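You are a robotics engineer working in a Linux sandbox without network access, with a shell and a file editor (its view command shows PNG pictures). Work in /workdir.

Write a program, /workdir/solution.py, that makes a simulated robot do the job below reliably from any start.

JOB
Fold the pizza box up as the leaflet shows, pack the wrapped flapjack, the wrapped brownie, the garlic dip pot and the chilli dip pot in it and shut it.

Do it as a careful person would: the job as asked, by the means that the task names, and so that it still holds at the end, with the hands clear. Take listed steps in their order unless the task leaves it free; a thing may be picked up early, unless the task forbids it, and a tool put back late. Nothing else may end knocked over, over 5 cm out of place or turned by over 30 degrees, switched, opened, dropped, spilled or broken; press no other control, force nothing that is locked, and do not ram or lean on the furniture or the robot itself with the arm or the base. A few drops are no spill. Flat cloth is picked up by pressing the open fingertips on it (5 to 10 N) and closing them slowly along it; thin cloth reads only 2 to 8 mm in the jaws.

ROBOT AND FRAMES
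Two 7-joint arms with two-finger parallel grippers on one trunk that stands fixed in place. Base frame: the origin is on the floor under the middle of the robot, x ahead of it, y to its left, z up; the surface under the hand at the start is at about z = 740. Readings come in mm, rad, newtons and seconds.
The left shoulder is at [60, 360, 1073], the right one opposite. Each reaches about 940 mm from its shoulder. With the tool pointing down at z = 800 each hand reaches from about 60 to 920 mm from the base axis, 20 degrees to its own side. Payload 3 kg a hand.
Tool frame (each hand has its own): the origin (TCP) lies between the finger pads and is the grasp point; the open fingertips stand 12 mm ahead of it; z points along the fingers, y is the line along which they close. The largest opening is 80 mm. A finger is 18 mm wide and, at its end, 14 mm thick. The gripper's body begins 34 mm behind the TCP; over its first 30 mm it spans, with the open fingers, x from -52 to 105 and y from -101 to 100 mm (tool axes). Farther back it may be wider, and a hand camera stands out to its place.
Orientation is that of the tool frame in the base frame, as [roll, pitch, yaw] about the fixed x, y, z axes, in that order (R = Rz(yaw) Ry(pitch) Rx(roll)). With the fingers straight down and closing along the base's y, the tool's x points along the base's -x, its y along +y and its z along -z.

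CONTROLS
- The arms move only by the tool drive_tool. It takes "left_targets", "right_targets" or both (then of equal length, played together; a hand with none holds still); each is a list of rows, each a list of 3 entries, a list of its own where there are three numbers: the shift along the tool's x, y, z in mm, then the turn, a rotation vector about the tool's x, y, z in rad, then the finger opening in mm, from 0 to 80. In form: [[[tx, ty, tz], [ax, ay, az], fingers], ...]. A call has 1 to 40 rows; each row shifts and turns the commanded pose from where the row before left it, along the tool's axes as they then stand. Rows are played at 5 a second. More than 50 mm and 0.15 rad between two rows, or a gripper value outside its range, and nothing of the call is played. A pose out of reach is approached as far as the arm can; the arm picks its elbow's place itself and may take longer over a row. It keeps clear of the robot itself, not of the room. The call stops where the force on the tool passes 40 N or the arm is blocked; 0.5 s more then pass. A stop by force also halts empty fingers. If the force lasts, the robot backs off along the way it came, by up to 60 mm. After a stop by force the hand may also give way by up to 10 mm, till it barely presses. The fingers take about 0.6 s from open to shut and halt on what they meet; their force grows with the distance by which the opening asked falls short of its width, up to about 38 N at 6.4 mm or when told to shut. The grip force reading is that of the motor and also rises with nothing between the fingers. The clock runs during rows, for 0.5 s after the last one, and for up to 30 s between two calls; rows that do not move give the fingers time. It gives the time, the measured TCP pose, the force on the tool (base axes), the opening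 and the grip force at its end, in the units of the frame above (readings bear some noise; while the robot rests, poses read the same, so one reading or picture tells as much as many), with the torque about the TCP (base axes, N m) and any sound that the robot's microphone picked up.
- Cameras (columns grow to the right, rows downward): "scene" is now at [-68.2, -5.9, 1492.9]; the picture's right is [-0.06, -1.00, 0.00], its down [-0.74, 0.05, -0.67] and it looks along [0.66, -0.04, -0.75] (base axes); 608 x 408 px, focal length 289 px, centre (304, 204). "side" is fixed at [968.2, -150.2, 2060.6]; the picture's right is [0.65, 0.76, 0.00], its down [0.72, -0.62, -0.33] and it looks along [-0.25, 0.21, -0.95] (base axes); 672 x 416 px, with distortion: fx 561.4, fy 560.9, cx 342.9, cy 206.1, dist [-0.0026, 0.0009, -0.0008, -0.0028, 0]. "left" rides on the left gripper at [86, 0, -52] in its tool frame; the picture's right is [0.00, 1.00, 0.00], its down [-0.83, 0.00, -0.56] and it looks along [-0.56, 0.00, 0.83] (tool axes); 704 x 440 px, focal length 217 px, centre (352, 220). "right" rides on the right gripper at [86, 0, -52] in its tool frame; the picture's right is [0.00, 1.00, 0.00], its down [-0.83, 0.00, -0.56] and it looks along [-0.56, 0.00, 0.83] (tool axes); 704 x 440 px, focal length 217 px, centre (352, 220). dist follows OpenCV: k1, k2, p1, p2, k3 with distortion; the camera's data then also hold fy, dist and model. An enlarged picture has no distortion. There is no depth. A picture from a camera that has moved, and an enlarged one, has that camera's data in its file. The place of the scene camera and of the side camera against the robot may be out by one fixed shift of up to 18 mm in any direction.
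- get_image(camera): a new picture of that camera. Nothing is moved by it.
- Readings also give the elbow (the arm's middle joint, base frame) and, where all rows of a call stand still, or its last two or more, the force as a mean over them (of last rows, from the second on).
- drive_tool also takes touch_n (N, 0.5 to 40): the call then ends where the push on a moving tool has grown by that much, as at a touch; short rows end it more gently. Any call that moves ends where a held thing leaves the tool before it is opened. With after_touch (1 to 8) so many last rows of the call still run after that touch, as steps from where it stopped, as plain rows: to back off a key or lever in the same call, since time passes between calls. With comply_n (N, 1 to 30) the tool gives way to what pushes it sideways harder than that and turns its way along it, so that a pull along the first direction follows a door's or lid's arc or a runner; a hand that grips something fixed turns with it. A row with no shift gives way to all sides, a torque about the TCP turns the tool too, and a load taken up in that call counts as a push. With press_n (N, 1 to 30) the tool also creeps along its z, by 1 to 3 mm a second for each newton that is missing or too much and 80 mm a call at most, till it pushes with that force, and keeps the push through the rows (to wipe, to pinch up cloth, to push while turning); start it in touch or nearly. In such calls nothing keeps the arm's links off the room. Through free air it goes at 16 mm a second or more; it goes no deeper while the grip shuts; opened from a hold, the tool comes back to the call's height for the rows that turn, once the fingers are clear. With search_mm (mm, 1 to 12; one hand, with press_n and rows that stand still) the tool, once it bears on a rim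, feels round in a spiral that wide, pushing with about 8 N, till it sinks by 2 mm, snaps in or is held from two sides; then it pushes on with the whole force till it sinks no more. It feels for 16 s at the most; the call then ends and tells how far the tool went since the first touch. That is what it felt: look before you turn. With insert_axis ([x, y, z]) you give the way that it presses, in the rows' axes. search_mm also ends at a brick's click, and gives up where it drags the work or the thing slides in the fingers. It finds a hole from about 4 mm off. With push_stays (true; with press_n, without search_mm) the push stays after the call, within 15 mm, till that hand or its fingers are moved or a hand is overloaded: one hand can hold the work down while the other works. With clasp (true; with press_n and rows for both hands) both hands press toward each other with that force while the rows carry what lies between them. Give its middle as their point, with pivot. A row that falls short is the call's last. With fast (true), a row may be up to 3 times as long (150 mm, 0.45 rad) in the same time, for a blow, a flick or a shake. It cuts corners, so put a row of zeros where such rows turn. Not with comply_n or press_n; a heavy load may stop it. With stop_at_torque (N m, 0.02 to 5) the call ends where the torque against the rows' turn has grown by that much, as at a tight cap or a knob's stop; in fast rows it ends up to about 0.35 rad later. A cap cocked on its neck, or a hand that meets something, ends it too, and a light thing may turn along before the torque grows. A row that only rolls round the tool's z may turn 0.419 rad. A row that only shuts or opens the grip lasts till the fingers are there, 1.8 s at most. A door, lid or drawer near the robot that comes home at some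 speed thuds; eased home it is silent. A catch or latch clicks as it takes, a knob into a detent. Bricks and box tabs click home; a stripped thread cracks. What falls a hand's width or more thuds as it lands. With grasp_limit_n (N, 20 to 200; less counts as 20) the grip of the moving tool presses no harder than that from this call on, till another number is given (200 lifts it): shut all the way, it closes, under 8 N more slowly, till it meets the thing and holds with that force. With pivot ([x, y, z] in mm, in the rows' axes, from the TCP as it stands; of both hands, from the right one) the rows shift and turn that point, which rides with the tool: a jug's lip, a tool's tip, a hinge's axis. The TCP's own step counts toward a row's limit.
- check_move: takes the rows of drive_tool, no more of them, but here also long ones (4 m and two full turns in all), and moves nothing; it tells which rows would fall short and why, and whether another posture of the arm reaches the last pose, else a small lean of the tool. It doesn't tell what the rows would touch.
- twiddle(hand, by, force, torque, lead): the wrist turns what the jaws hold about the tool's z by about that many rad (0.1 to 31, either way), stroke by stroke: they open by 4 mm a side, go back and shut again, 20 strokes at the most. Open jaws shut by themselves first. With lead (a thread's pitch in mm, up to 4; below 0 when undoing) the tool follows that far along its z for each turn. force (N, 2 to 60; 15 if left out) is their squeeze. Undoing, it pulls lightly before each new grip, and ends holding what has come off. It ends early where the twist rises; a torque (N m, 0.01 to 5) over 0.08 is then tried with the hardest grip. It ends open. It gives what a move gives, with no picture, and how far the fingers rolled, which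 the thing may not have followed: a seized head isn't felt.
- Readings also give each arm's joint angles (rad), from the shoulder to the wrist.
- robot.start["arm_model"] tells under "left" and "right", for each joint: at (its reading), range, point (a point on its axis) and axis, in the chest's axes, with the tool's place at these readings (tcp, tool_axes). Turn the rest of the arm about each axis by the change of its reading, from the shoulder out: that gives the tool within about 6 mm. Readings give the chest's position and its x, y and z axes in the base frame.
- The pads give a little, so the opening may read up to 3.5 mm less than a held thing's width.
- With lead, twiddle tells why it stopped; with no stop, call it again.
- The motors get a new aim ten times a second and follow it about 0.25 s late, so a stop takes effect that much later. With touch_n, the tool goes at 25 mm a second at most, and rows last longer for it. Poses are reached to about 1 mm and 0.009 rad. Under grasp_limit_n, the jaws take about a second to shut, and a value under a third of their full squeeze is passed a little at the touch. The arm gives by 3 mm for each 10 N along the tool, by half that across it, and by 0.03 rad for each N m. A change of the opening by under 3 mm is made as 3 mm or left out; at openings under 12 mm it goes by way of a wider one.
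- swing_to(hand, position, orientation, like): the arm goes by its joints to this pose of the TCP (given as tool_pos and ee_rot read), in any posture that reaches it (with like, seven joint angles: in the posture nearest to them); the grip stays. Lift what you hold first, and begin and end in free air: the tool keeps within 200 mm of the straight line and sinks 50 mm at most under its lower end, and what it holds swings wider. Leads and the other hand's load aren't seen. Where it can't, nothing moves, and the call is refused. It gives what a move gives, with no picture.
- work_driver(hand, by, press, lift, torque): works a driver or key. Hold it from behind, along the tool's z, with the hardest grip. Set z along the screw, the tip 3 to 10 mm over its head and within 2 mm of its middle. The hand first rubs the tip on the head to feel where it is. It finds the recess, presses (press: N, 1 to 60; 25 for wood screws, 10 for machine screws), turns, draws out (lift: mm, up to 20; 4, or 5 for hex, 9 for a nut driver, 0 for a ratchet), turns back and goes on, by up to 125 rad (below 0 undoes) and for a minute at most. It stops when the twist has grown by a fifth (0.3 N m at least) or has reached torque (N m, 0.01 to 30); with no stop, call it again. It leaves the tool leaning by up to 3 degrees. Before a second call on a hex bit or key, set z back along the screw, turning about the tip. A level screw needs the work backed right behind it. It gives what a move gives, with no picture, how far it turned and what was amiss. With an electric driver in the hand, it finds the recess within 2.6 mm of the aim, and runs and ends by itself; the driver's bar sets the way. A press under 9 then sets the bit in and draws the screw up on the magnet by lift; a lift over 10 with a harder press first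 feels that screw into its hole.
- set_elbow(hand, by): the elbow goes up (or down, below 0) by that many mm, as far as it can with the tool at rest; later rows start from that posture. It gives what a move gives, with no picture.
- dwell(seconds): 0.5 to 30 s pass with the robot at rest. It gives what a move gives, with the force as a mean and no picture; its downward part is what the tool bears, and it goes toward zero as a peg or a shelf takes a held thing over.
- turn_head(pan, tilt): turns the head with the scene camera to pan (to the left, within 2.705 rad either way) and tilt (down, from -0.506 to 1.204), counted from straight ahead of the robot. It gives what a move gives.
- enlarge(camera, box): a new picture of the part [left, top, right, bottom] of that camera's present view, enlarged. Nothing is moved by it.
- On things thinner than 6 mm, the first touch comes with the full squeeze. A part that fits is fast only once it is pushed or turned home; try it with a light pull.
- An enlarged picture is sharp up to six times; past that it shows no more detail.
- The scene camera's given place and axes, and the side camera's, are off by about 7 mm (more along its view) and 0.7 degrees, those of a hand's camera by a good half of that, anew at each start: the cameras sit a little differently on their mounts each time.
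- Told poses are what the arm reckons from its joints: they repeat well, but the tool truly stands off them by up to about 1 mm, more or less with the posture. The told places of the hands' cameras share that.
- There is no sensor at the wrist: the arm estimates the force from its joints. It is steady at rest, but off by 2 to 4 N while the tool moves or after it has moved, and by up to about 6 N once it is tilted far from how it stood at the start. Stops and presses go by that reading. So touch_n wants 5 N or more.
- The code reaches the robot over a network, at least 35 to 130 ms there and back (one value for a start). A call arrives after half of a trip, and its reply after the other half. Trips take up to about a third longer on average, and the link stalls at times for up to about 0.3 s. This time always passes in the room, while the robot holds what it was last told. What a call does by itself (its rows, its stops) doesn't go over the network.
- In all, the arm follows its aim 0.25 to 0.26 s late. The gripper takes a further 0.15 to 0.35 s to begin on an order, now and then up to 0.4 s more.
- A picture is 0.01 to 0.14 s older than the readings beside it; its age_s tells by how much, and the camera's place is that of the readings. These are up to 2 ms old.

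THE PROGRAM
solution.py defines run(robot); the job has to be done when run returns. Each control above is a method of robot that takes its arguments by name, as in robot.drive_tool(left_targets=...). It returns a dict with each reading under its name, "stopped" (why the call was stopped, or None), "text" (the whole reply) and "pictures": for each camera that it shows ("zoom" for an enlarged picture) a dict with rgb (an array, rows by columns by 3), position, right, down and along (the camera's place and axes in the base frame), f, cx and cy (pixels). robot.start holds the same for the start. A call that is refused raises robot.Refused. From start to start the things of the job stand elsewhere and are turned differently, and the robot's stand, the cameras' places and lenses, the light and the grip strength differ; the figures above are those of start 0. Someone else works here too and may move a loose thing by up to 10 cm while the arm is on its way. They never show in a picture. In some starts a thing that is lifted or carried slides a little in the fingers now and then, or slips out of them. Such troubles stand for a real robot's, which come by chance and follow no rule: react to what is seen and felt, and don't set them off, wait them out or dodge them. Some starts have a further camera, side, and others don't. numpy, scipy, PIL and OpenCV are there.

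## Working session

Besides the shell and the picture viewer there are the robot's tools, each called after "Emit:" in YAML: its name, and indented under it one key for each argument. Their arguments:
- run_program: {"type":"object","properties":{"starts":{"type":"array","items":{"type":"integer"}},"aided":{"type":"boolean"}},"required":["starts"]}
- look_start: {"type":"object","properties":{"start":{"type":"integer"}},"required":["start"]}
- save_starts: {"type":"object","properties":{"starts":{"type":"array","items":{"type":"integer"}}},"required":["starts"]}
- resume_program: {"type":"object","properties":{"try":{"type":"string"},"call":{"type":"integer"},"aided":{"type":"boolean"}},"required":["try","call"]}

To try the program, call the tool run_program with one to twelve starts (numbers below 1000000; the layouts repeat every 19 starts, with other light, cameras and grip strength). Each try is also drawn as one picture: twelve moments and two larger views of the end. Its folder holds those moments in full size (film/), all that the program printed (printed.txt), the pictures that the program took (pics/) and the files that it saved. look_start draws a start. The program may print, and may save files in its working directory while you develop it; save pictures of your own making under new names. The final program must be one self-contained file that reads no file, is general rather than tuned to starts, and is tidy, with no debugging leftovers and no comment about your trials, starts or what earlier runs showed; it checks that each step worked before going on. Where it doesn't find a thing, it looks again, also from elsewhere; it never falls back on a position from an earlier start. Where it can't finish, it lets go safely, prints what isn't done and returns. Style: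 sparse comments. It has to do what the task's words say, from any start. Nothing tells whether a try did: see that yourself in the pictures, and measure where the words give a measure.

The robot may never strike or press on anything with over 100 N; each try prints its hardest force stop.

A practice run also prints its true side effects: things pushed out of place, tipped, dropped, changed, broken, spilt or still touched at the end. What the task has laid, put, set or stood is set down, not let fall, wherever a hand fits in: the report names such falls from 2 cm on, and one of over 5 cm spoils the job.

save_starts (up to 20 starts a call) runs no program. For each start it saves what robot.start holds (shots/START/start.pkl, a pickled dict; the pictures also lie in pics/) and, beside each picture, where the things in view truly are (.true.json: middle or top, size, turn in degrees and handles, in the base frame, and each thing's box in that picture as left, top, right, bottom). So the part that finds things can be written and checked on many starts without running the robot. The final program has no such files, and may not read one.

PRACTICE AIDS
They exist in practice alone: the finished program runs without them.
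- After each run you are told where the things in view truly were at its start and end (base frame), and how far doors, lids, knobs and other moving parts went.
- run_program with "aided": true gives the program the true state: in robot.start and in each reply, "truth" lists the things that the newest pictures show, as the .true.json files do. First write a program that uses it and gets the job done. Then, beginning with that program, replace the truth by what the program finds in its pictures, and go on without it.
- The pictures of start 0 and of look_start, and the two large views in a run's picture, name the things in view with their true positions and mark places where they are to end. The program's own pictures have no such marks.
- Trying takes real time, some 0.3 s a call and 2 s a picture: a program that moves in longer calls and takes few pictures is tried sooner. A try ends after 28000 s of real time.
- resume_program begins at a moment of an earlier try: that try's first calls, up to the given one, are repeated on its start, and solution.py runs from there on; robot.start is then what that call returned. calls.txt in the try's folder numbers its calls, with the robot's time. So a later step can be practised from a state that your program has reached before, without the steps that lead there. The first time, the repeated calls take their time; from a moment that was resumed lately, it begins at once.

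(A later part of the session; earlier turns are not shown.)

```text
truly, at the start (base frame, mm): pizza box middle [623.0, 152.0, 741.0], turned -11.0 degrees; wrapped flapjack middle [496.0, -184.0, 761.0], turned -83.0 degrees; pizza box inside top [624.0, 154.0, 743.0], turned -11.0 degrees; wrapped brownie middle [572.0, -175.0, 763.0], turned -83.0 degrees; garlic dip pot middle [410.0, -152.0, 765.0], turned -83.0 degrees; chilli dip pot middle [420.0, -235.0, 765.0], turned -83.0 degrees; pizza box left side middle [514.0, 174.0, 741.0], turned to 0.0 degrees (shut 90.0, open 0.0); pizza box left front ear middle [492.0, 59.0, 741.0], turned to 0.0 degrees (shut 90.0, open 0.0); pizza box left back ear middle [537.0, 287.0, 741.0], turned to 0.0 degrees (shut 90.0, open 0.0); pizza box front wall middle [601.0, 38.0, 741.0], turned to -0.0 degrees (shut 90.0, open 0.0); green board middle [495.0, -184.0, 745.0], turned -83.0 degrees; pizza box wall top middle [596.0, 16.0, 741.0], turned to 0.0 degrees (shut 90.0, open 0.0); pizza box inner wall middle [592.0, -6.0, 741.0], turned to 0.0 degrees (shut 90.0, open 0.0); pizza box back wall middle [646.0, 266.0, 741.0], turned to 0.0 degrees (shut 90.0, open 0.0); pizza box right side middle [732.0, 130.0, 741.0], turned to 0.0 degrees (shut 90.0, open 0.0); small flame crown middle [515.0, -460.0, 757.0], turned -90.0 degrees
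truly, at the end (base frame, mm): pizza box middle [483.0, 73.0, 741.0], turned 6.0 degrees; wrapped flapjack middle [448.0, 45.0, 754.0], turned -83.0 degrees; pizza box inside top [483.0, 75.0, 743.0], turned 6.0 degrees; wrapped brownie middle [518.0, 119.0, 756.0], turned -84.0 degrees; garlic dip pot middle [441.0, 126.0, 758.0], turned -67.0 degrees; chilli dip pot middle [519.0, 44.0, 758.0], turned -93.0 degrees; pizza box wall top middle [493.0, -20.0, 781.0], turned to 79.2 degrees (shut 90.0, open 0.0); pizza box inner wall middle [493.0, -16.0, 763.0], turned to 99.6 degrees (shut 90.0, open 0.0); pizza box front wall middle [494.0, -23.0, 761.0], turned to 89.3 degrees (shut 90.0, open 0.0); pizza box lid flap middle [492.0, -12.0, 762.0], turned to 85.4 degrees (shut 90.0, open 0.0); pizza box back wall middle [473.0, 170.0, 761.0], turned to 86.9 degrees (shut 90.0, open 0.0); pizza box right back ear middle [542.0, 173.0, 761.0], turned to 89.2 degrees (shut 90.0, open 0.0); pizza box right front ear middle [560.0, -13.0, 761.0], turned to 89.5 degrees (shut 90.0, open 0.0); pizza box left front ear middle [426.0, -27.0, 761.0], turned to 89.5 degrees (shut 90.0, open 0.0); pizza box lid middle [482.0, 80.0, 779.0], turned to 94.1 degrees (shut 90.0, open 0.0); pizza box left back ear middle [404.0, 159.0, 761.0], turned to 89.3 degrees (shut 90.0, open 0.0)
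truly, parts that move: pizza box left side turns from 90 (shut) to 0 (open) degrees: 0 at the start, 0 to 153.8 on the way, 89.8 at the end; pizza box left front ear turns from 90 (shut) to 0 (open) degrees: 0 at the start, -56.3 to 154.3 on the way, 89.5 at the end; pizza box left back ear turns from 90 (shut) to 0 (open) degrees: 0 at the start, -56.2 to 155.4 on the way, 89.3 at the end; pizza box front wall turns from 90 (shut) to 0 (open) degrees: -0 at the start, -0 to 91.6 on the way, 89.3 at the end; pizza box wall top turns from 90 (shut) to 0 (open) degrees: 0 at the start, 0 to 97.4 on the way, 79.2 at the end; pizza box inner wall turns from 90 (shut) to 0 (open) degrees: 0 at the start, 0 to 105.5 on the way, 99.6 at the end; pizza box back wall turns from 90 (shut) to 0 (open) degrees: 0 at the start, -2.4 to 90.7 on the way, 86.9 at the end; pizza box right side turns from 90 (shut) to 0 (open) degrees: 0 at the start, 0 to 158.6 on the way, 89.5 at the end
moving the box: stopped in row 12 (right hand): the force on the tool passed its limit at 40 N (the readings are from after the stop); the commanded pose is now the measured one
The box is folded, packed and shut.

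start 107: the program ran to its end; ended at 731 s after 485 calls; force stops 0; side effects: none; picture: runs/083_start107/film.png
truly, at the start (base frame, mm): pizza box middle [573.0, 243.0, 741.0], turned 15.0 degrees; wrapped flapjack middle [528.0, -156.0, 761.0], turned 125.0 degrees; pizza box inside top [573.0, 245.0, 743.0], turned 15.0 degrees; wrapped brownie middle [464.0, -200.0, 763.0], turned 125.0 degrees; garlic dip pot middle [618.0, -145.0, 765.0], turned 125.0 degrees; chilli dip pot middle [570.0, -76.0, 765.0], turned 125.0 degrees; green board middle [529.0, -156.0, 745.0], turned 125.0 degrees; pizza box left side middle [466.0, 215.0, 741.0], turned to 0.0 degrees (shut 90.0, open 0.0); small flame crown middle [515.0, -360.0, 757.0], turned -90.0 degrees; burner cap middle [595.0, -360.0, 748.0], turned -90.0 degrees; pizza box left front ear middle [496.0, 101.0, 741.0], turned to 0.0 degrees (shut 90.0, open 0.0); pizza box front wall middle [603.0, 131.0, 741.0], turned to -0.0 degrees (shut 90.0, open 0.0); pizza box wall top middle [609.0, 109.0, 741.0], turned to 0.0 degrees (shut 90.0, open 0.0); pizza box left back ear middle [437.0, 327.0, 741.0], turned to 0.0 degrees (shut 90.0, open 0.0); pizza box inner wall middle [614.0, 87.0, 741.0], turned to 0.0 degrees (shut 90.0, open 0.0); pizza box back wall middle [544.0, 356.0, 741.0], turned to -0.0 degrees (shut 90.0, open 0.0)
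truly, at the end (base frame, mm): pizza box middle [444.0, 111.0, 741.0], turned 6.0 degrees; wrapped flapjack middle [408.0, 83.0, 754.0], turned 97.0 degrees; pizza box inside top [444.0, 113.0, 743.0], turned 6.0 degrees; wrapped brownie middle [479.0, 157.0, 756.0], turned 96.0 degrees; garlic dip pot middle [402.0, 165.0, 758.0], turned 142.0 degrees; chilli dip pot middle [481.0, 82.0, 758.0], turned 116.0 degrees; pizza box wall top middle [454.0, 18.0, 781.0], turned to 79.4 degrees (shut 90.0, open 0.0); pizza box right back ear middle [502.0, 212.0, 761.0], turned to 89.3 degrees (shut 90.0, open 0.0); pizza box right front ear middle [521.0, 26.0, 761.0], turned to 89.5 degrees (shut 90.0, open 0.0); pizza box lid flap middle [453.0, 27.0, 764.0], turned to 85.9 degrees (shut 90.0, open 0.0); pizza box front wall middle [455.0, 15.0, 761.0], turned to 89.3 degrees (shut 90.0, open 0.0); pizza box inner wall middle [454.0, 22.0, 763.0], turned to 99.4 degrees (shut 90.0, open 0.0); pizza box back wall middle [433.0, 208.0, 761.0], turned to 86.8 degrees (shut 90.0, open 0.0); pizza box lid middle [443.0, 118.0, 780.0], turned to 93.4 degrees (shut 90.0, open 0.0); pizza box left front ear middle [387.0, 11.0, 761.0], turned to 89.5 degrees (shut 90.0, open 0.0); pizza box right lid wing middle [528.0, 125.0, 765.0], turned to 98.3 degrees (shut 90.0, open 0.0)
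truly, parts that move: pizza box left side turns from 90 (shut) to 0 (open) degrees: 0 at the start, 0 to 158.1 on the way, 90 at the end; pizza box left front ear turns from 90 (shut) to 0 (open) degrees: 0 at the start, -67.2 to 158.5 on the way, 89.5 at the end; pizza box front wall turns from 90 (shut) to 0 (open) degrees: -0 at the start, -0 to 91 on the way, 89.3 at the end; pizza box wall top turns from 90 (shut) to 0 (open) degrees: 0 at the start, 0 to 98.3 on the way, 79.4 at the end; pizza box left back ear turns from 90 (shut) to 0 (open) degrees: 0 at the start, -71 to 158.2 on the way, 89.3 at the end; pizza box inner wall turns from 90 (shut) to 0 (open) degrees: 0 at the start, 0 to 109.2 on the way, 99.4 at the end; pizza box back wall turns from 90 (shut) to 0 (open) degrees: -0 at the start, -2.4 to 90.7 on the way, 86.8 at the end; pizza box left lid wing turns from 90 (shut) to 0 (open) degrees: 0 at the start, 0 to 172 on the way, 97.2 at the end
The box is folded, packed and shut.

start 108: the program ran to its end; ended at 697 s after 470 calls; force stops 0; side effects: none; picture: runs/083_start108/film.png
truly, at the start (base frame, mm): pizza box middle [570.0, 190.0, 741.0], turned 60.0 degrees; wrapped flapjack middle [517.0, -103.0, 761.0], turned -93.0 degrees; pizza box inside top [569.0, 191.0, 743.0], turned 60.0 degrees; wrapped brownie middle [594.0, -107.0, 763.0], turned -93.0 degrees; garlic dip pot middle [439.0, -56.0, 765.0], turned -93.0 degrees; chilli dip pot middle [434.0, -140.0, 765.0], turned -93.0 degrees; small flame crown middle [515.0, -360.0, 757.0], turned -90.0 degrees; green board middle [516.0, -102.0, 745.0], turned -93.0 degrees; burner cap middle [595.0, -360.0, 748.0], turned -90.0 degrees;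 pizza box right side middle [627.0, 286.0, 741.0], turned to 0.0 degrees (shut 90.0, open 0.0); pizza box right back ear middle [527.0, 344.0, 741.0], turned to 0.0 degrees (shut 90.0, open 0.0); pizza box back wall middle [470.0, 249.0, 741.0], turned to 0.0 degrees (shut 90.0, open 0.0); pizza box right front ear middle [728.0, 227.0, 741.0], turned to 0.0 degrees (shut 90.0, open 0.0); pizza box front wall middle [671.0, 132.0, 741.0], turned to -0.0 degrees (shut 90.0, open 0.0); drip dish middle [375.0, -435.0, 749.0], turned -90.0 degrees; burner head middle [550.0, -470.0, 765.0], turned -90.0 degrees
truly, at the end (base frame, mm): pizza box middle [399.0, 144.0, 741.0], turned 2.0 degrees; wrapped flapjack middle [360.0, 116.0, 754.0], turned -88.0 degrees; pizza box inside top [399.0, 145.0, 743.0], turned 2.0 degrees; wrapped brownie middle [435.0, 185.0, 756.0], turned -88.0 degrees; garlic dip pot middle [360.0, 199.0, 758.0], turned -81.0 degrees; chilli dip pot middle [432.0, 110.0, 758.0], turned -107.0 degrees; pizza box wall top middle [402.0, 50.0, 781.0], turned to 79.0 degrees (shut 90.0, open 0.0); pizza box right back ear middle [465.0, 240.0, 761.0], turned to 89.3 degrees (shut 90.0, open 0.0); pizza box right front ear middle [470.0, 53.0, 761.0], turned to 89.5 degrees (shut 90.0, open 0.0); pizza box lid flap middle [402.0, 58.0, 764.0], turned to 85.8 degrees (shut 90.0, open 0.0); pizza box front wall middle [402.0, 47.0, 761.0], turned to 89.4 degrees (shut 90.0, open 0.0); pizza box inner wall middle [402.0, 54.0, 763.0], turned to 99.7 degrees (shut 90.0, open 0.0); pizza box back wall middle [395.0, 241.0, 761.0], turned to 86.8 degrees (shut 90.0, open 0.0); pizza box right lid wing middle [484.0, 151.0, 765.0], turned to 96.0 degrees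 (shut 90.0, open 0.0); pizza box right side middle [490.0, 147.0, 761.0], turned to 89.9 degrees (shut 90.0, open 0.0); green board middle [516.0, -102.0, 745.0], turned -93.0 degrees
truly, parts that move: pizza box right side turns from 90 (shut) to 0 (open) degrees: 0 at the start, 0 to 158.4 on the way, 89.9 at the end; pizza box right back ear turns from 90 (shut) to 0 (open) degrees: 0 at the start, -72 to 156 on the way, 89.3 at the end; pizza box back wall turns from 90 (shut) to 0 (open) degrees: 0 at the start, -2.6 to 90.7 on the way, 86.8 at the end; pizza box right front ear turns from 90 (shut) to 0 (open) degrees: 0 at the start, -68.6 to 156.5 on the way, 89.5 at the end; pizza box front wall turns from 90 (shut) to 0 (open) degrees: -0 at the start, -0 to 91.7 on the way, 89.4 at the end; pizza box left side turns from 90 (shut) to 0 (open) degrees: 0 at the start, 0 to 152 on the way, 90.2 at the end; pizza box lid turns from 90 (shut) to 0 (open) degrees: 0 at the start, -1.8 to 93.6 on the way, 93.6 at the end; pizza box right lid wing turns from 90 (shut) to 0 (open) degrees: 0 at the start, 0 to 171.9 on the way, 96 at the end
The box is folded, packed and shut.

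start 109: the program ran to its end; ended at 704 s after 449 calls; force stops 0; side effects: none; picture: runs/083_start109/film.png
truly, at the start (base frame, mm): pizza box middle [621.0, 213.0, 741.0], turned 128.0 degrees; wrapped flapjack middle [616.0, -192.0, 761.0], turned 4.0 degrees; pizza box inside top [620.0, 212.0, 743.0], turned 128.0 degrees; wrapped brownie middle [611.0, -116.0, 763.0], turned 4.0 degrees; garlic dip pot middle [580.0, -276.0, 765.0], turned 4.0 degrees; chilli dip pot middle [664.0, -270.0, 765.0], turned 4.0 degrees; small flame crown middle [565.0, -410.0, 757.0], turned -90.0 degrees; burner cap middle [645.0, -410.0, 748.0], turned -90.0 degrees; green board middle [616.0, -193.0, 745.0], turned 4.0 degrees; burner head middle [600.0, -520.0, 765.0], turned -90.0 degrees; pizza box front wall middle [712.0, 285.0, 741.0], turned to -0.0 degrees (shut 90.0, open 0.0); pizza box right side middle [552.0, 300.0, 741.0], turned to 0.0 degrees (shut 90.0, open 0.0); pizza box left side middle [690.0, 126.0, 741.0], turned to 0.0 degrees (shut 90.0, open 0.0); pizza box wall top middle [730.0, 299.0, 741.0], turned to 0.0 degrees (shut 90.0, open 0.0); drip dish middle [425.0, -485.0, 749.0], turned -90.0 degrees; pizza box back wall middle [530.0, 141.0, 741.0], turned to 0.0 degrees (shut 90.0, open 0.0)
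truly, at the end (base frame, mm): pizza box middle [474.0, 84.0, 741.0], turned 7.0 degrees; wrapped flapjack middle [440.0, 53.0, 754.0], turned 97.0 degrees; pizza box inside top [474.0, 85.0, 743.0], turned 7.0 degrees; wrapped brownie middle [509.0, 129.0, 756.0], turned 97.0 degrees; garlic dip pot middle [432.0, 136.0, 758.0], turned 26.0 degrees; chilli dip pot middle [512.0, 54.0, 758.0], turned -4.0 degrees; pizza box wall top middle [485.0, -9.0, 781.0], turned to 78.4 degrees (shut 90.0, open 0.0); pizza box inner wall middle [484.0, -5.0, 763.0], turned to 100.3 degrees (shut 90.0, open 0.0); pizza box front wall middle [485.0, -12.0, 761.0], turned to 89.4 degrees (shut 90.0, open 0.0); pizza box lid flap middle [484.0, -1.0, 762.0], turned to 85.3 degrees (shut 90.0, open 0.0); pizza box right back ear middle [532.0, 185.0, 761.0], turned to 89.6 degrees (shut 90.0, open 0.0); pizza box back wall middle [462.0, 181.0, 761.0], turned to 86.9 degrees (shut 90.0, open 0.0); pizza box right front ear middle [552.0, -1.0, 761.0], turned to 89.5 degrees (shut 90.0, open 0.0); pizza box left front ear middle [418.0, -17.0, 761.0], turned to 89.5 degrees (shut 90.0, open 0.0); pizza box lid middle [473.0, 91.0, 779.0], turned to 94.1 degrees (shut 90.0, open 0.0); pizza box left back ear middle [394.0, 168.0, 761.0], turned to 89.3 degrees (shut 90.0, open 0.0)
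truly, parts that move: pizza box front wall turns from 90 (shut) to 0 (open) degrees: -0 at the start, -0 to 91.2 on the way, 89.4 at the end; pizza box right side turns from 90 (shut) to 0 (open) degrees: 0 at the start, 0 to 149.7 on the way, 89.2 at the end; pizza box left side turns from 90 (shut) to 0 (open) degrees: 0 at the start, 0 to 158.2 on the way, 90 at the end; pizza box wall top turns from 90 (shut) to 0 (open) degrees: 0 at the start, 0 to 98.1 on the way, 78.4 at the end; pizza box back wall turns from 90 (shut) to 0 (open) degrees: 0 at the start, -2.4 to 90.7 on the way, 86.9 at the end; pizza box left lid wing turns from 90 (shut) to 0 (open) degrees: 0 at the start, 0 to 172 on the way, 99.8 at the end; pizza box right back ear turns from 90 (shut) to 0 (open) degrees: 0 at the start, -41.3 to 154.4 on the way, 89.6 at the end; pizza box lid turns from 90 (shut) to 0 (open) degrees: 0 at the start, -1.7 to 94.1 on the way, 94.1 at the end
The box is folded, packed and shut.

start 110: the program ran to its end; ended at 711 s after 473 calls; force stops 0; side effects: none; picture: runs/083_start110/film.png
truly, at the start (base frame, mm): pizza box middle [622.0, 104.0, 741.0], turned 6.0 degrees; wrapped flapjack middle [499.0, -250.0, 761.0], turned 132.0 degrees; pizza box inside top [622.0, 106.0, 743.0], turned 6.0 degrees; wrapped brownie middle [442.0, -302.0, 763.0], turned 132.0 degrees; garlic dip pot middle [587.0, -227.0, 765.0], turned 132.0 degrees; chilli dip pot middle [531.0, -164.0, 765.0], turned 132.0 degrees; pizza box left side middle [512.0, 91.0, 741.0], turned to 0.0 degrees (shut 90.0, open 0.0); pizza box left front ear middle [525.0, -25.0, 741.0], turned to 0.0 degrees (shut 90.0, open 0.0); small flame crown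 middle [515.0, -460.0, 757.0], turned -90.0 degrees; pizza box front wall middle [635.0, -12.0, 741.0], turned to -0.0 degrees (shut 90.0, open 0.0); pizza box left back ear middle [499.0, 206.0, 741.0], turned to 0.0 degrees (shut 90.0, open 0.0); pizza box wall top middle [638.0, -34.0, 741.0], turned to 0.0 degrees (shut 90.0, open 0.0); burner cap middle [595.0, -460.0, 748.0], turned -90.0 degrees; green board middle [500.0, -249.0, 745.0], turned 132.0 degrees; pizza box inner wall middle [640.0, -57.0, 741.0], turned to 0.0 degrees (shut 90.0, open 0.0); pizza box back wall middle [609.0, 219.0, 741.0], turned to 0.0 degrees (shut 90.0, open 0.0)
truly, at the end (base frame, mm): pizza box middle [492.0, 60.0, 741.0], turned 5.0 degrees; wrapped flapjack middle [456.0, 33.0, 754.0], turned 95.0 degrees; pizza box inside top [492.0, 62.0, 743.0], turned 5.0 degrees; wrapped brownie middle [528.0, 106.0, 756.0], turned 95.0 degrees; garlic dip pot middle [451.0, 114.0, 758.0], turned 147.0 degrees; chilli dip pot middle [528.0, 29.0, 758.0], turned 121.0 degrees; pizza box wall top middle [500.0, -33.0, 781.0], turned to 79.2 degrees (shut 90.0, open 0.0); pizza box inner wall middle [500.0, -29.0, 763.0], turned to 99.6 degrees (shut 90.0, open 0.0); pizza box front wall middle [501.0, -36.0, 761.0], turned to 89.3 degrees (shut 90.0, open 0.0); pizza box lid flap middle [500.0, -25.0, 763.0], turned to 85.6 degrees (shut 90.0, open 0.0); pizza box back wall middle [483.0, 158.0, 761.0], turned to 86.9 degrees (shut 90.0, open 0.0); pizza box right back ear middle [553.0, 160.0, 761.0], turned to 89.3 degrees (shut 90.0, open 0.0); pizza box left front ear middle [433.0, -39.0, 761.0], turned to 89.5 degrees (shut 90.0, open 0.0); pizza box right front ear middle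 [567.0, -27.0, 761.0], turned to 89.5 degrees (shut 90.0, open 0.0); pizza box lid middle [491.0, 67.0, 779.0], turned to 93.8 degrees (shut 90.0, open 0.0); pizza box left back ear middle [415.0, 147.0, 761.0], turned to 89.3 degrees (shut 90.0, open 0.0)
truly, parts that move: pizza box left side turns from 90 (shut) to 0 (open) degrees: 0 at the start, 0 to 157.4 on the way, 90 at the end; pizza box left front ear turns from 90 (shut) to 0 (open) degrees: 0 at the start, -68.6 to 157.5 on the way, 89.5 at the end; pizza box front wall turns from 90 (shut) to 0 (open) degrees: -0 at the start, -0 to 91.6 on the way, 89.3 at the end; pizza box left back ear turns from 90 (shut) to 0 (open) degrees: 0 at the start, -68.6 to 157.4 on the way, 89.3 at the end; pizza box wall top turns from 90 (shut) to 0 (open) degrees: 0 at the start, 0 to 97.9 on the way, 79.2 at the end; pizza box inner wall turns from 90 (shut) to 0 (open) degrees: 0 at the start, 0 to 108.9 on the way, 99.6 at the end; pizza box back wall turns from 90 (shut) to 0 (open) degrees: 0 at the start, -2.3 to 90.7 on the way, 86.9 at the end; pizza box left lid wing turns from 90 (shut) to 0 (open) degrees: 0 at the start, 0 to 172 on the way, 98.2 at the end
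The box is folded, packed and shut.

start 111: the program ran to its end; ended at 715 s after 476 calls; force stops 2, the hardest at 40 N; side effects: none; picture: runs/083_start111/film.png
truly, at the start (base frame, mm): pizza box middle [574.0, 161.0, 741.0], turned 8.0 degrees; wrapped flapjack middle [536.0, -187.0, 761.0], turned -5.0 degrees; pizza box inside top [574.0, 162.0, 743.0], turned 8.0 degrees; wrapped brownie middle [543.0, -110.0, 763.0], turned -5.0 degrees; garlic dip pot middle [486.0, -263.0, 765.0], turned -5.0 degrees; chilli dip pot middle [570.0, -271.0, 765.0], turned -5.0 degrees; small flame crown middle [515.0, -410.0, 757.0], turned -90.0 degrees; burner cap middle [595.0, -410.0, 748.0], turned -90.0 degrees; green board middle [535.0, -188.0, 745.0], turned -5.0 degrees; burner head middle [550.0, -520.0, 765.0], turned -90.0 degrees; pizza box right side middle [684.0, 176.0, 741.0], turned to 0.0 degrees (shut 90.0, open 0.0); drip dish middle [375.0, -485.0, 749.0], turned -90.0 degrees; pizza box right front ear middle [700.0, 59.0, 741.0], turned to 0.0 degrees (shut 90.0, open 0.0); pizza box front wall middle [590.0, 45.0, 741.0], turned to -0.0 degrees (shut 90.0, open 0.0); pizza box right back ear middle [668.0, 290.0, 741.0], turned to 0.0 degrees (shut 90.0, open 0.0); pizza box back wall middle [558.0, 276.0, 741.0], turned to 0.0 degrees (shut 90.0, open 0.0)
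truly, at the end (base frame, mm): pizza box middle [459.0, 99.0, 741.0], turned 6.0 degrees; wrapped flapjack middle [424.0, 70.0, 754.0], turned 97.0 degrees; pizza box inside top [458.0, 101.0, 743.0], turned 6.0 degrees; wrapped brownie middle [494.0, 143.0, 756.0], turned 97.0 degrees; garlic dip pot middle [417.0, 152.0, 758.0], turned 26.0 degrees; chilli dip pot middle [495.0, 69.0, 758.0], turned -15.0 degrees; pizza box wall top middle [469.0, 6.0, 781.0], turned to 80.0 degrees (shut 90.0, open 0.0); pizza box right back ear middle [517.0, 200.0, 761.0], turned to 89.3 degrees (shut 90.0, open 0.0); pizza box front wall middle [469.0, 3.0, 761.0], turned to 89.3 degrees (shut 90.0, open 0.0); pizza box lid flap middle [468.0, 15.0, 764.0], turned to 85.7 degrees (shut 90.0, open 0.0); pizza box back wall middle [448.0, 196.0, 761.0], turned to 86.8 degrees (shut 90.0, open 0.0); pizza box inner wall middle [469.0, 10.0, 763.0], turned to 98.8 degrees (shut 90.0, open 0.0); pizza box right front ear middle [536.0, 14.0, 761.0], turned to 89.5 degrees (shut 90.0, open 0.0); pizza box lid middle [458.0, 106.0, 780.0], turned to 93.6 degrees (shut 90.0, open 0.0); pizza box left front ear middle [402.0, -1.0, 761.0], turned to 89.5 degrees (shut 90.0, open 0.0); pizza box right lid wing middle [543.0, 113.0, 765.0], turned to 96.0 degrees (shut 90.0, open 0.0)
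truly, parts that move: pizza box right side turns from 90 (shut) to 0 (open) degrees: 0 at the start, 0 to 158.5 on the way, 89.9 at the end; pizza box right front ear turns from 90 (shut) to 0 (open) degrees: 0 at the start, -67.7 to 154.1 on the way, 89.5 at the end; pizza box front wall turns from 90 (shut) to 0 (open) degrees: -0 at the start, -0 to 91.1 on the way, 89.3 at the end; pizza box right back ear turns from 90 (shut) to 0 (open) degrees: 0 at the start, -72.2 to 154.7 on the way, 89.3 at the end; pizza box back wall turns from 90 (shut) to 0 (open) degrees: 0 at the start, -2.3 to 90.7 on the way, 86.8 at the end; pizza box left back ear turns from 90 (shut) to 0 (open) degrees: 0 at the start, -70.8 to 157.4 on the way, 89.3 at the end; pizza box left front ear turns from 90 (shut) to 0 (open) degrees: 0 at the start, -67.8 to 158.6 on the way, 89.5 at the end; pizza box left lid wing turns from 90 (shut) to 0 (open) degrees: 0 at the start, 0 to 172 on the way, 96.9 at the end
moving the box: stopped in row 12 (right hand): the force on the tool passed its limit at 40 N (the readings are from after the stop); the commanded pose is now the measured one
moving the box: stopped in row 17 (right hand): the force on the tool passed its limit at 40 N (the readings are from after the stop); the commanded pose is now the measured one
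The box is folded, packed and shut.
```

```bash
cd /workdir; ls runs/083_start102 runs/083_start102/film; tail -150 runs/083_start102/calls.txt | cut -c1-170 | head -110
```

```text
runs/083_start102:
calls.txt
film
film.png
pics
printed.txt
solution.py

runs/083_start102/film:
00_0s.png
01_46s.png
02_80s.png
03_130s.png
04_201s.png
05_268s.png
06_369s.png
07_462s.png
08_529s.png
09_627s.png
10_724s.png
11_809s.png
370 599.6 s drive_tool
371 601.1 s drive_tool
372 602.3 s drive_tool
373 604.4 s drive_tool
374 605.8 s drive_tool
375 607.8 s drive_tool
376 607.9 s get_image
377 611.0 s drive_tool
378 611.2 s get_image
379 612.8 s drive_tool
380 613.0 s get_image
381 615.6 s drive_tool
382 615.8 s get_image
383 618.3 s drive_tool
384 618.4 s get_image
385 620.1 s drive_tool
386 620.3 s get_image
387 621.9 s drive_tool
388 622.0 s get_image
389 624.4 s drive_tool
390 627.0 s drive_tool
391 629.0 s drive_tool
392 630.6 s drive_tool
393 633.5 s drive_tool
394 633.6 s get_image
395 633.8 s get_image
396 636.1 s drive_tool
397 637.7 s drive_tool
398 638.9 s drive_tool
399 640.1 s drive_tool
400 641.4 s drive_tool
401 643.0 s drive_tool
402 644.5 s drive_tool
403 646.4 s drive_tool
404 646.6 s get_image
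405 650.0 s drive_tool
406 650.1 s get_image
407 651.6 s drive_tool
408 651.8 s get_image
409 653.3 s drive_tool
410 653.4 s get_image
411 654.9 s drive_tool
412 657.5 s drive_tool
413 659.5 s drive_tool
414 660.9 s drive_tool
415 664.0 s drive_tool
416 664.1 s get_image
417 664.2 s get_image
418 665.8 s drive_tool
419 667.4 s drive_tool
420 668.6 s drive_tool
421 669.9 s drive_tool
422 671.1 s drive_tool
423 672.7 s drive_tool
424 674.2 s drive_tool
425 675.6 s drive_tool
426 675.7 s get_image
427 677.2 s drive_tool
428 677.3 s get_image
429 679.8 s drive_tool
430 681.2 s drive_tool
431 684.5 s drive_tool
432 686.8 s swing_to
433 686.9 s get_image
434 687.0 s get_image
435 687.2 s get_image
436 690.3 s drive_tool
437 690.5 s get_image
438 693.9 s drive_tool
439 694.0 s get_image
440 697.5 s drive_tool
441 697.7 s get_image
442 699.2 s drive_tool
443 701.8 s drive_tool
444 703.8 s drive_tool
445 705.3 s drive_tool
446 708.1 s drive_tool
447 708.2 s get_image
448 708.4 s get_image
449 709.9 s drive_tool
450 711.6 s drive_tool
451 712.8 s drive_tool
452 714.0 s drive_tool
453 715.3 s drive_tool
454 716.7 s drive_tool
455 718.1 s drive_tool
456 720.1 s drive_tool
457 720.2 s get_image
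458 722.5 s drive_tool
459 722.6 s get_image
460 724.1 s drive_tool
461 725.7 s drive_tool
462 727.1 s drive_tool
463 728.5 s drive_tool
464 732.0 s drive_tool
465 732.1 s get_image
466 732.3 s get_image
467 732.5 s get_image
468 735.5 s drive_tool
469 735.6 s get_image
470 737.0 s drive_tool
471 737.2 s get_image
472 738.7 s drive_tool
473 741.3 s drive_tool
474 747.3 s drive_tool
475 748.8 s drive_tool
476 750.2 s drive_tool
477 750.3 s get_image
478 750.5 s get_image
479 752.8 s dwell
```

View /workdir/runs/083_start102/film.png

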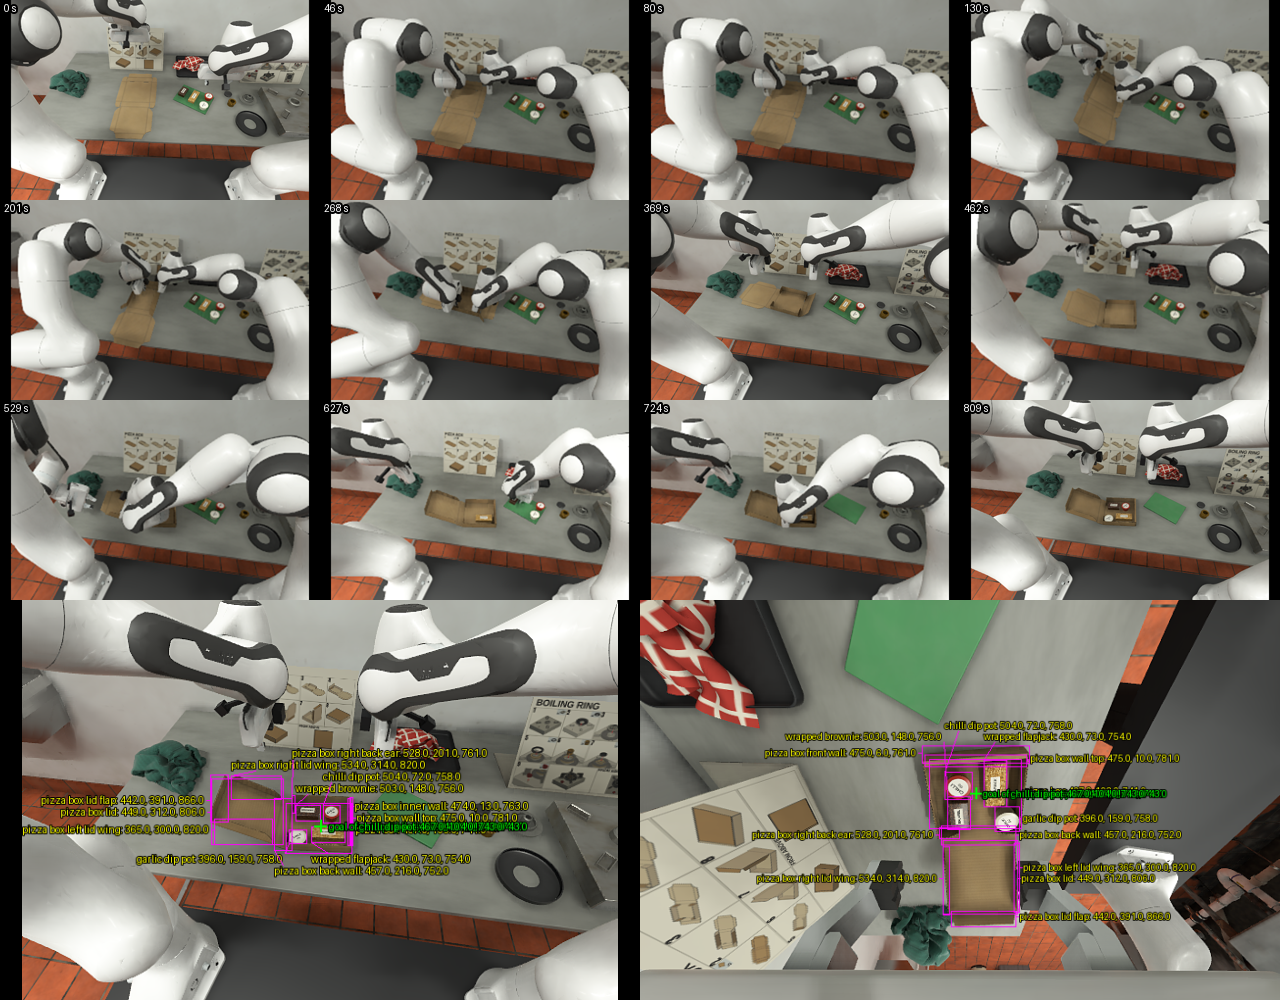

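```bash
cd /workdir; ls; wc -l src/*; cat runs/083_start102/printed.txt | tail -30; ls runs/083_start102/pics | tail -60
```

```text
F2
L
L2
R
S
build
dev.py
e1.py
e10.py
e11.py
e12.py
e13.py
e2.py
e3.py
e4.py
e5.py
e6.py
e7.py
e8.py
e9.py
ed.py
fake.py
fake2.py
feas.py
geom.py
gl.py
head.py
jc.py
keep_051.py
keep_074.py
keep_083.py
kin.py
lay.py
lay2.py
lay3.py
lib0.py
lib1.py
mk.sh
mont.py
ops1.py
ops2.py
ops3.py
ops4.py
ops5.py
ov.py
over.py
pics
rect.py
rect2.py
rectify.py
runs
shots
solution.py
src
st2.py
start0
stat.py
summ.py
t1.py
t10.py
t2.py
t3.py
t4.py
t5.py
t6.py
t7.py
t8.py
t9.py
thumb.py
tm.py
topmap.py
v
vv.py
x1.py
x2.py
x3.py
x4.py
x5.py
x6.py
x7.py
zz.py
  234 src/a_base.py
   71 src/b_model.py
  263 src/c_sight.py
  135 src/d_plan.py
  234 src/e_bench.py
  483 src/f_job.py
 1420 total
garlic dip pot packed: it does not lie in its place
garlic dip pot packed: stopped in row 2 (right hand): the force on the tool changed by as much as was asked; the commanded pose now lies on the row's line, as far along as the tool got
garlic dip pot packed: the box is not where it was
garlic dip pot packed: the box is not where it was
Not done: garlic dip pot packed, chilli dip pot packed, food counted, lid shut
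456_right.json
456_right.png
465_right.json
465_right.png
467_right.json
467_right.png
472_left.json
472_left.png
473_right.json
473_right.png
474_scene.json
474_scene.png
476_right.json
476_right.png
478_right.json
478_right.png
480_right.json
480_right.png
486_left.json
486_left.png
487_right.json
487_right.png
496_right.json
496_right.png
498_right.json
498_right.png
505_left.json
505_left.png
506_right.json
506_right.png
507_scene.json
507_scene.png
509_right.json
509_right.png
511_right.json
511_right.png
517_left.json
517_left.png
518_right.json
518_right.png
530_left.json
530_left.png
531_right.json
531_right.png
532_scene.json
532_scene.png
534_right.json
534_right.png
536_right.json
536_right.png
542_left.json
542_left.png
543_right.json
543_right.png
555_left.json
555_left.png
556_right.json
556_right.png
557_scene.json
557_scene.png
```

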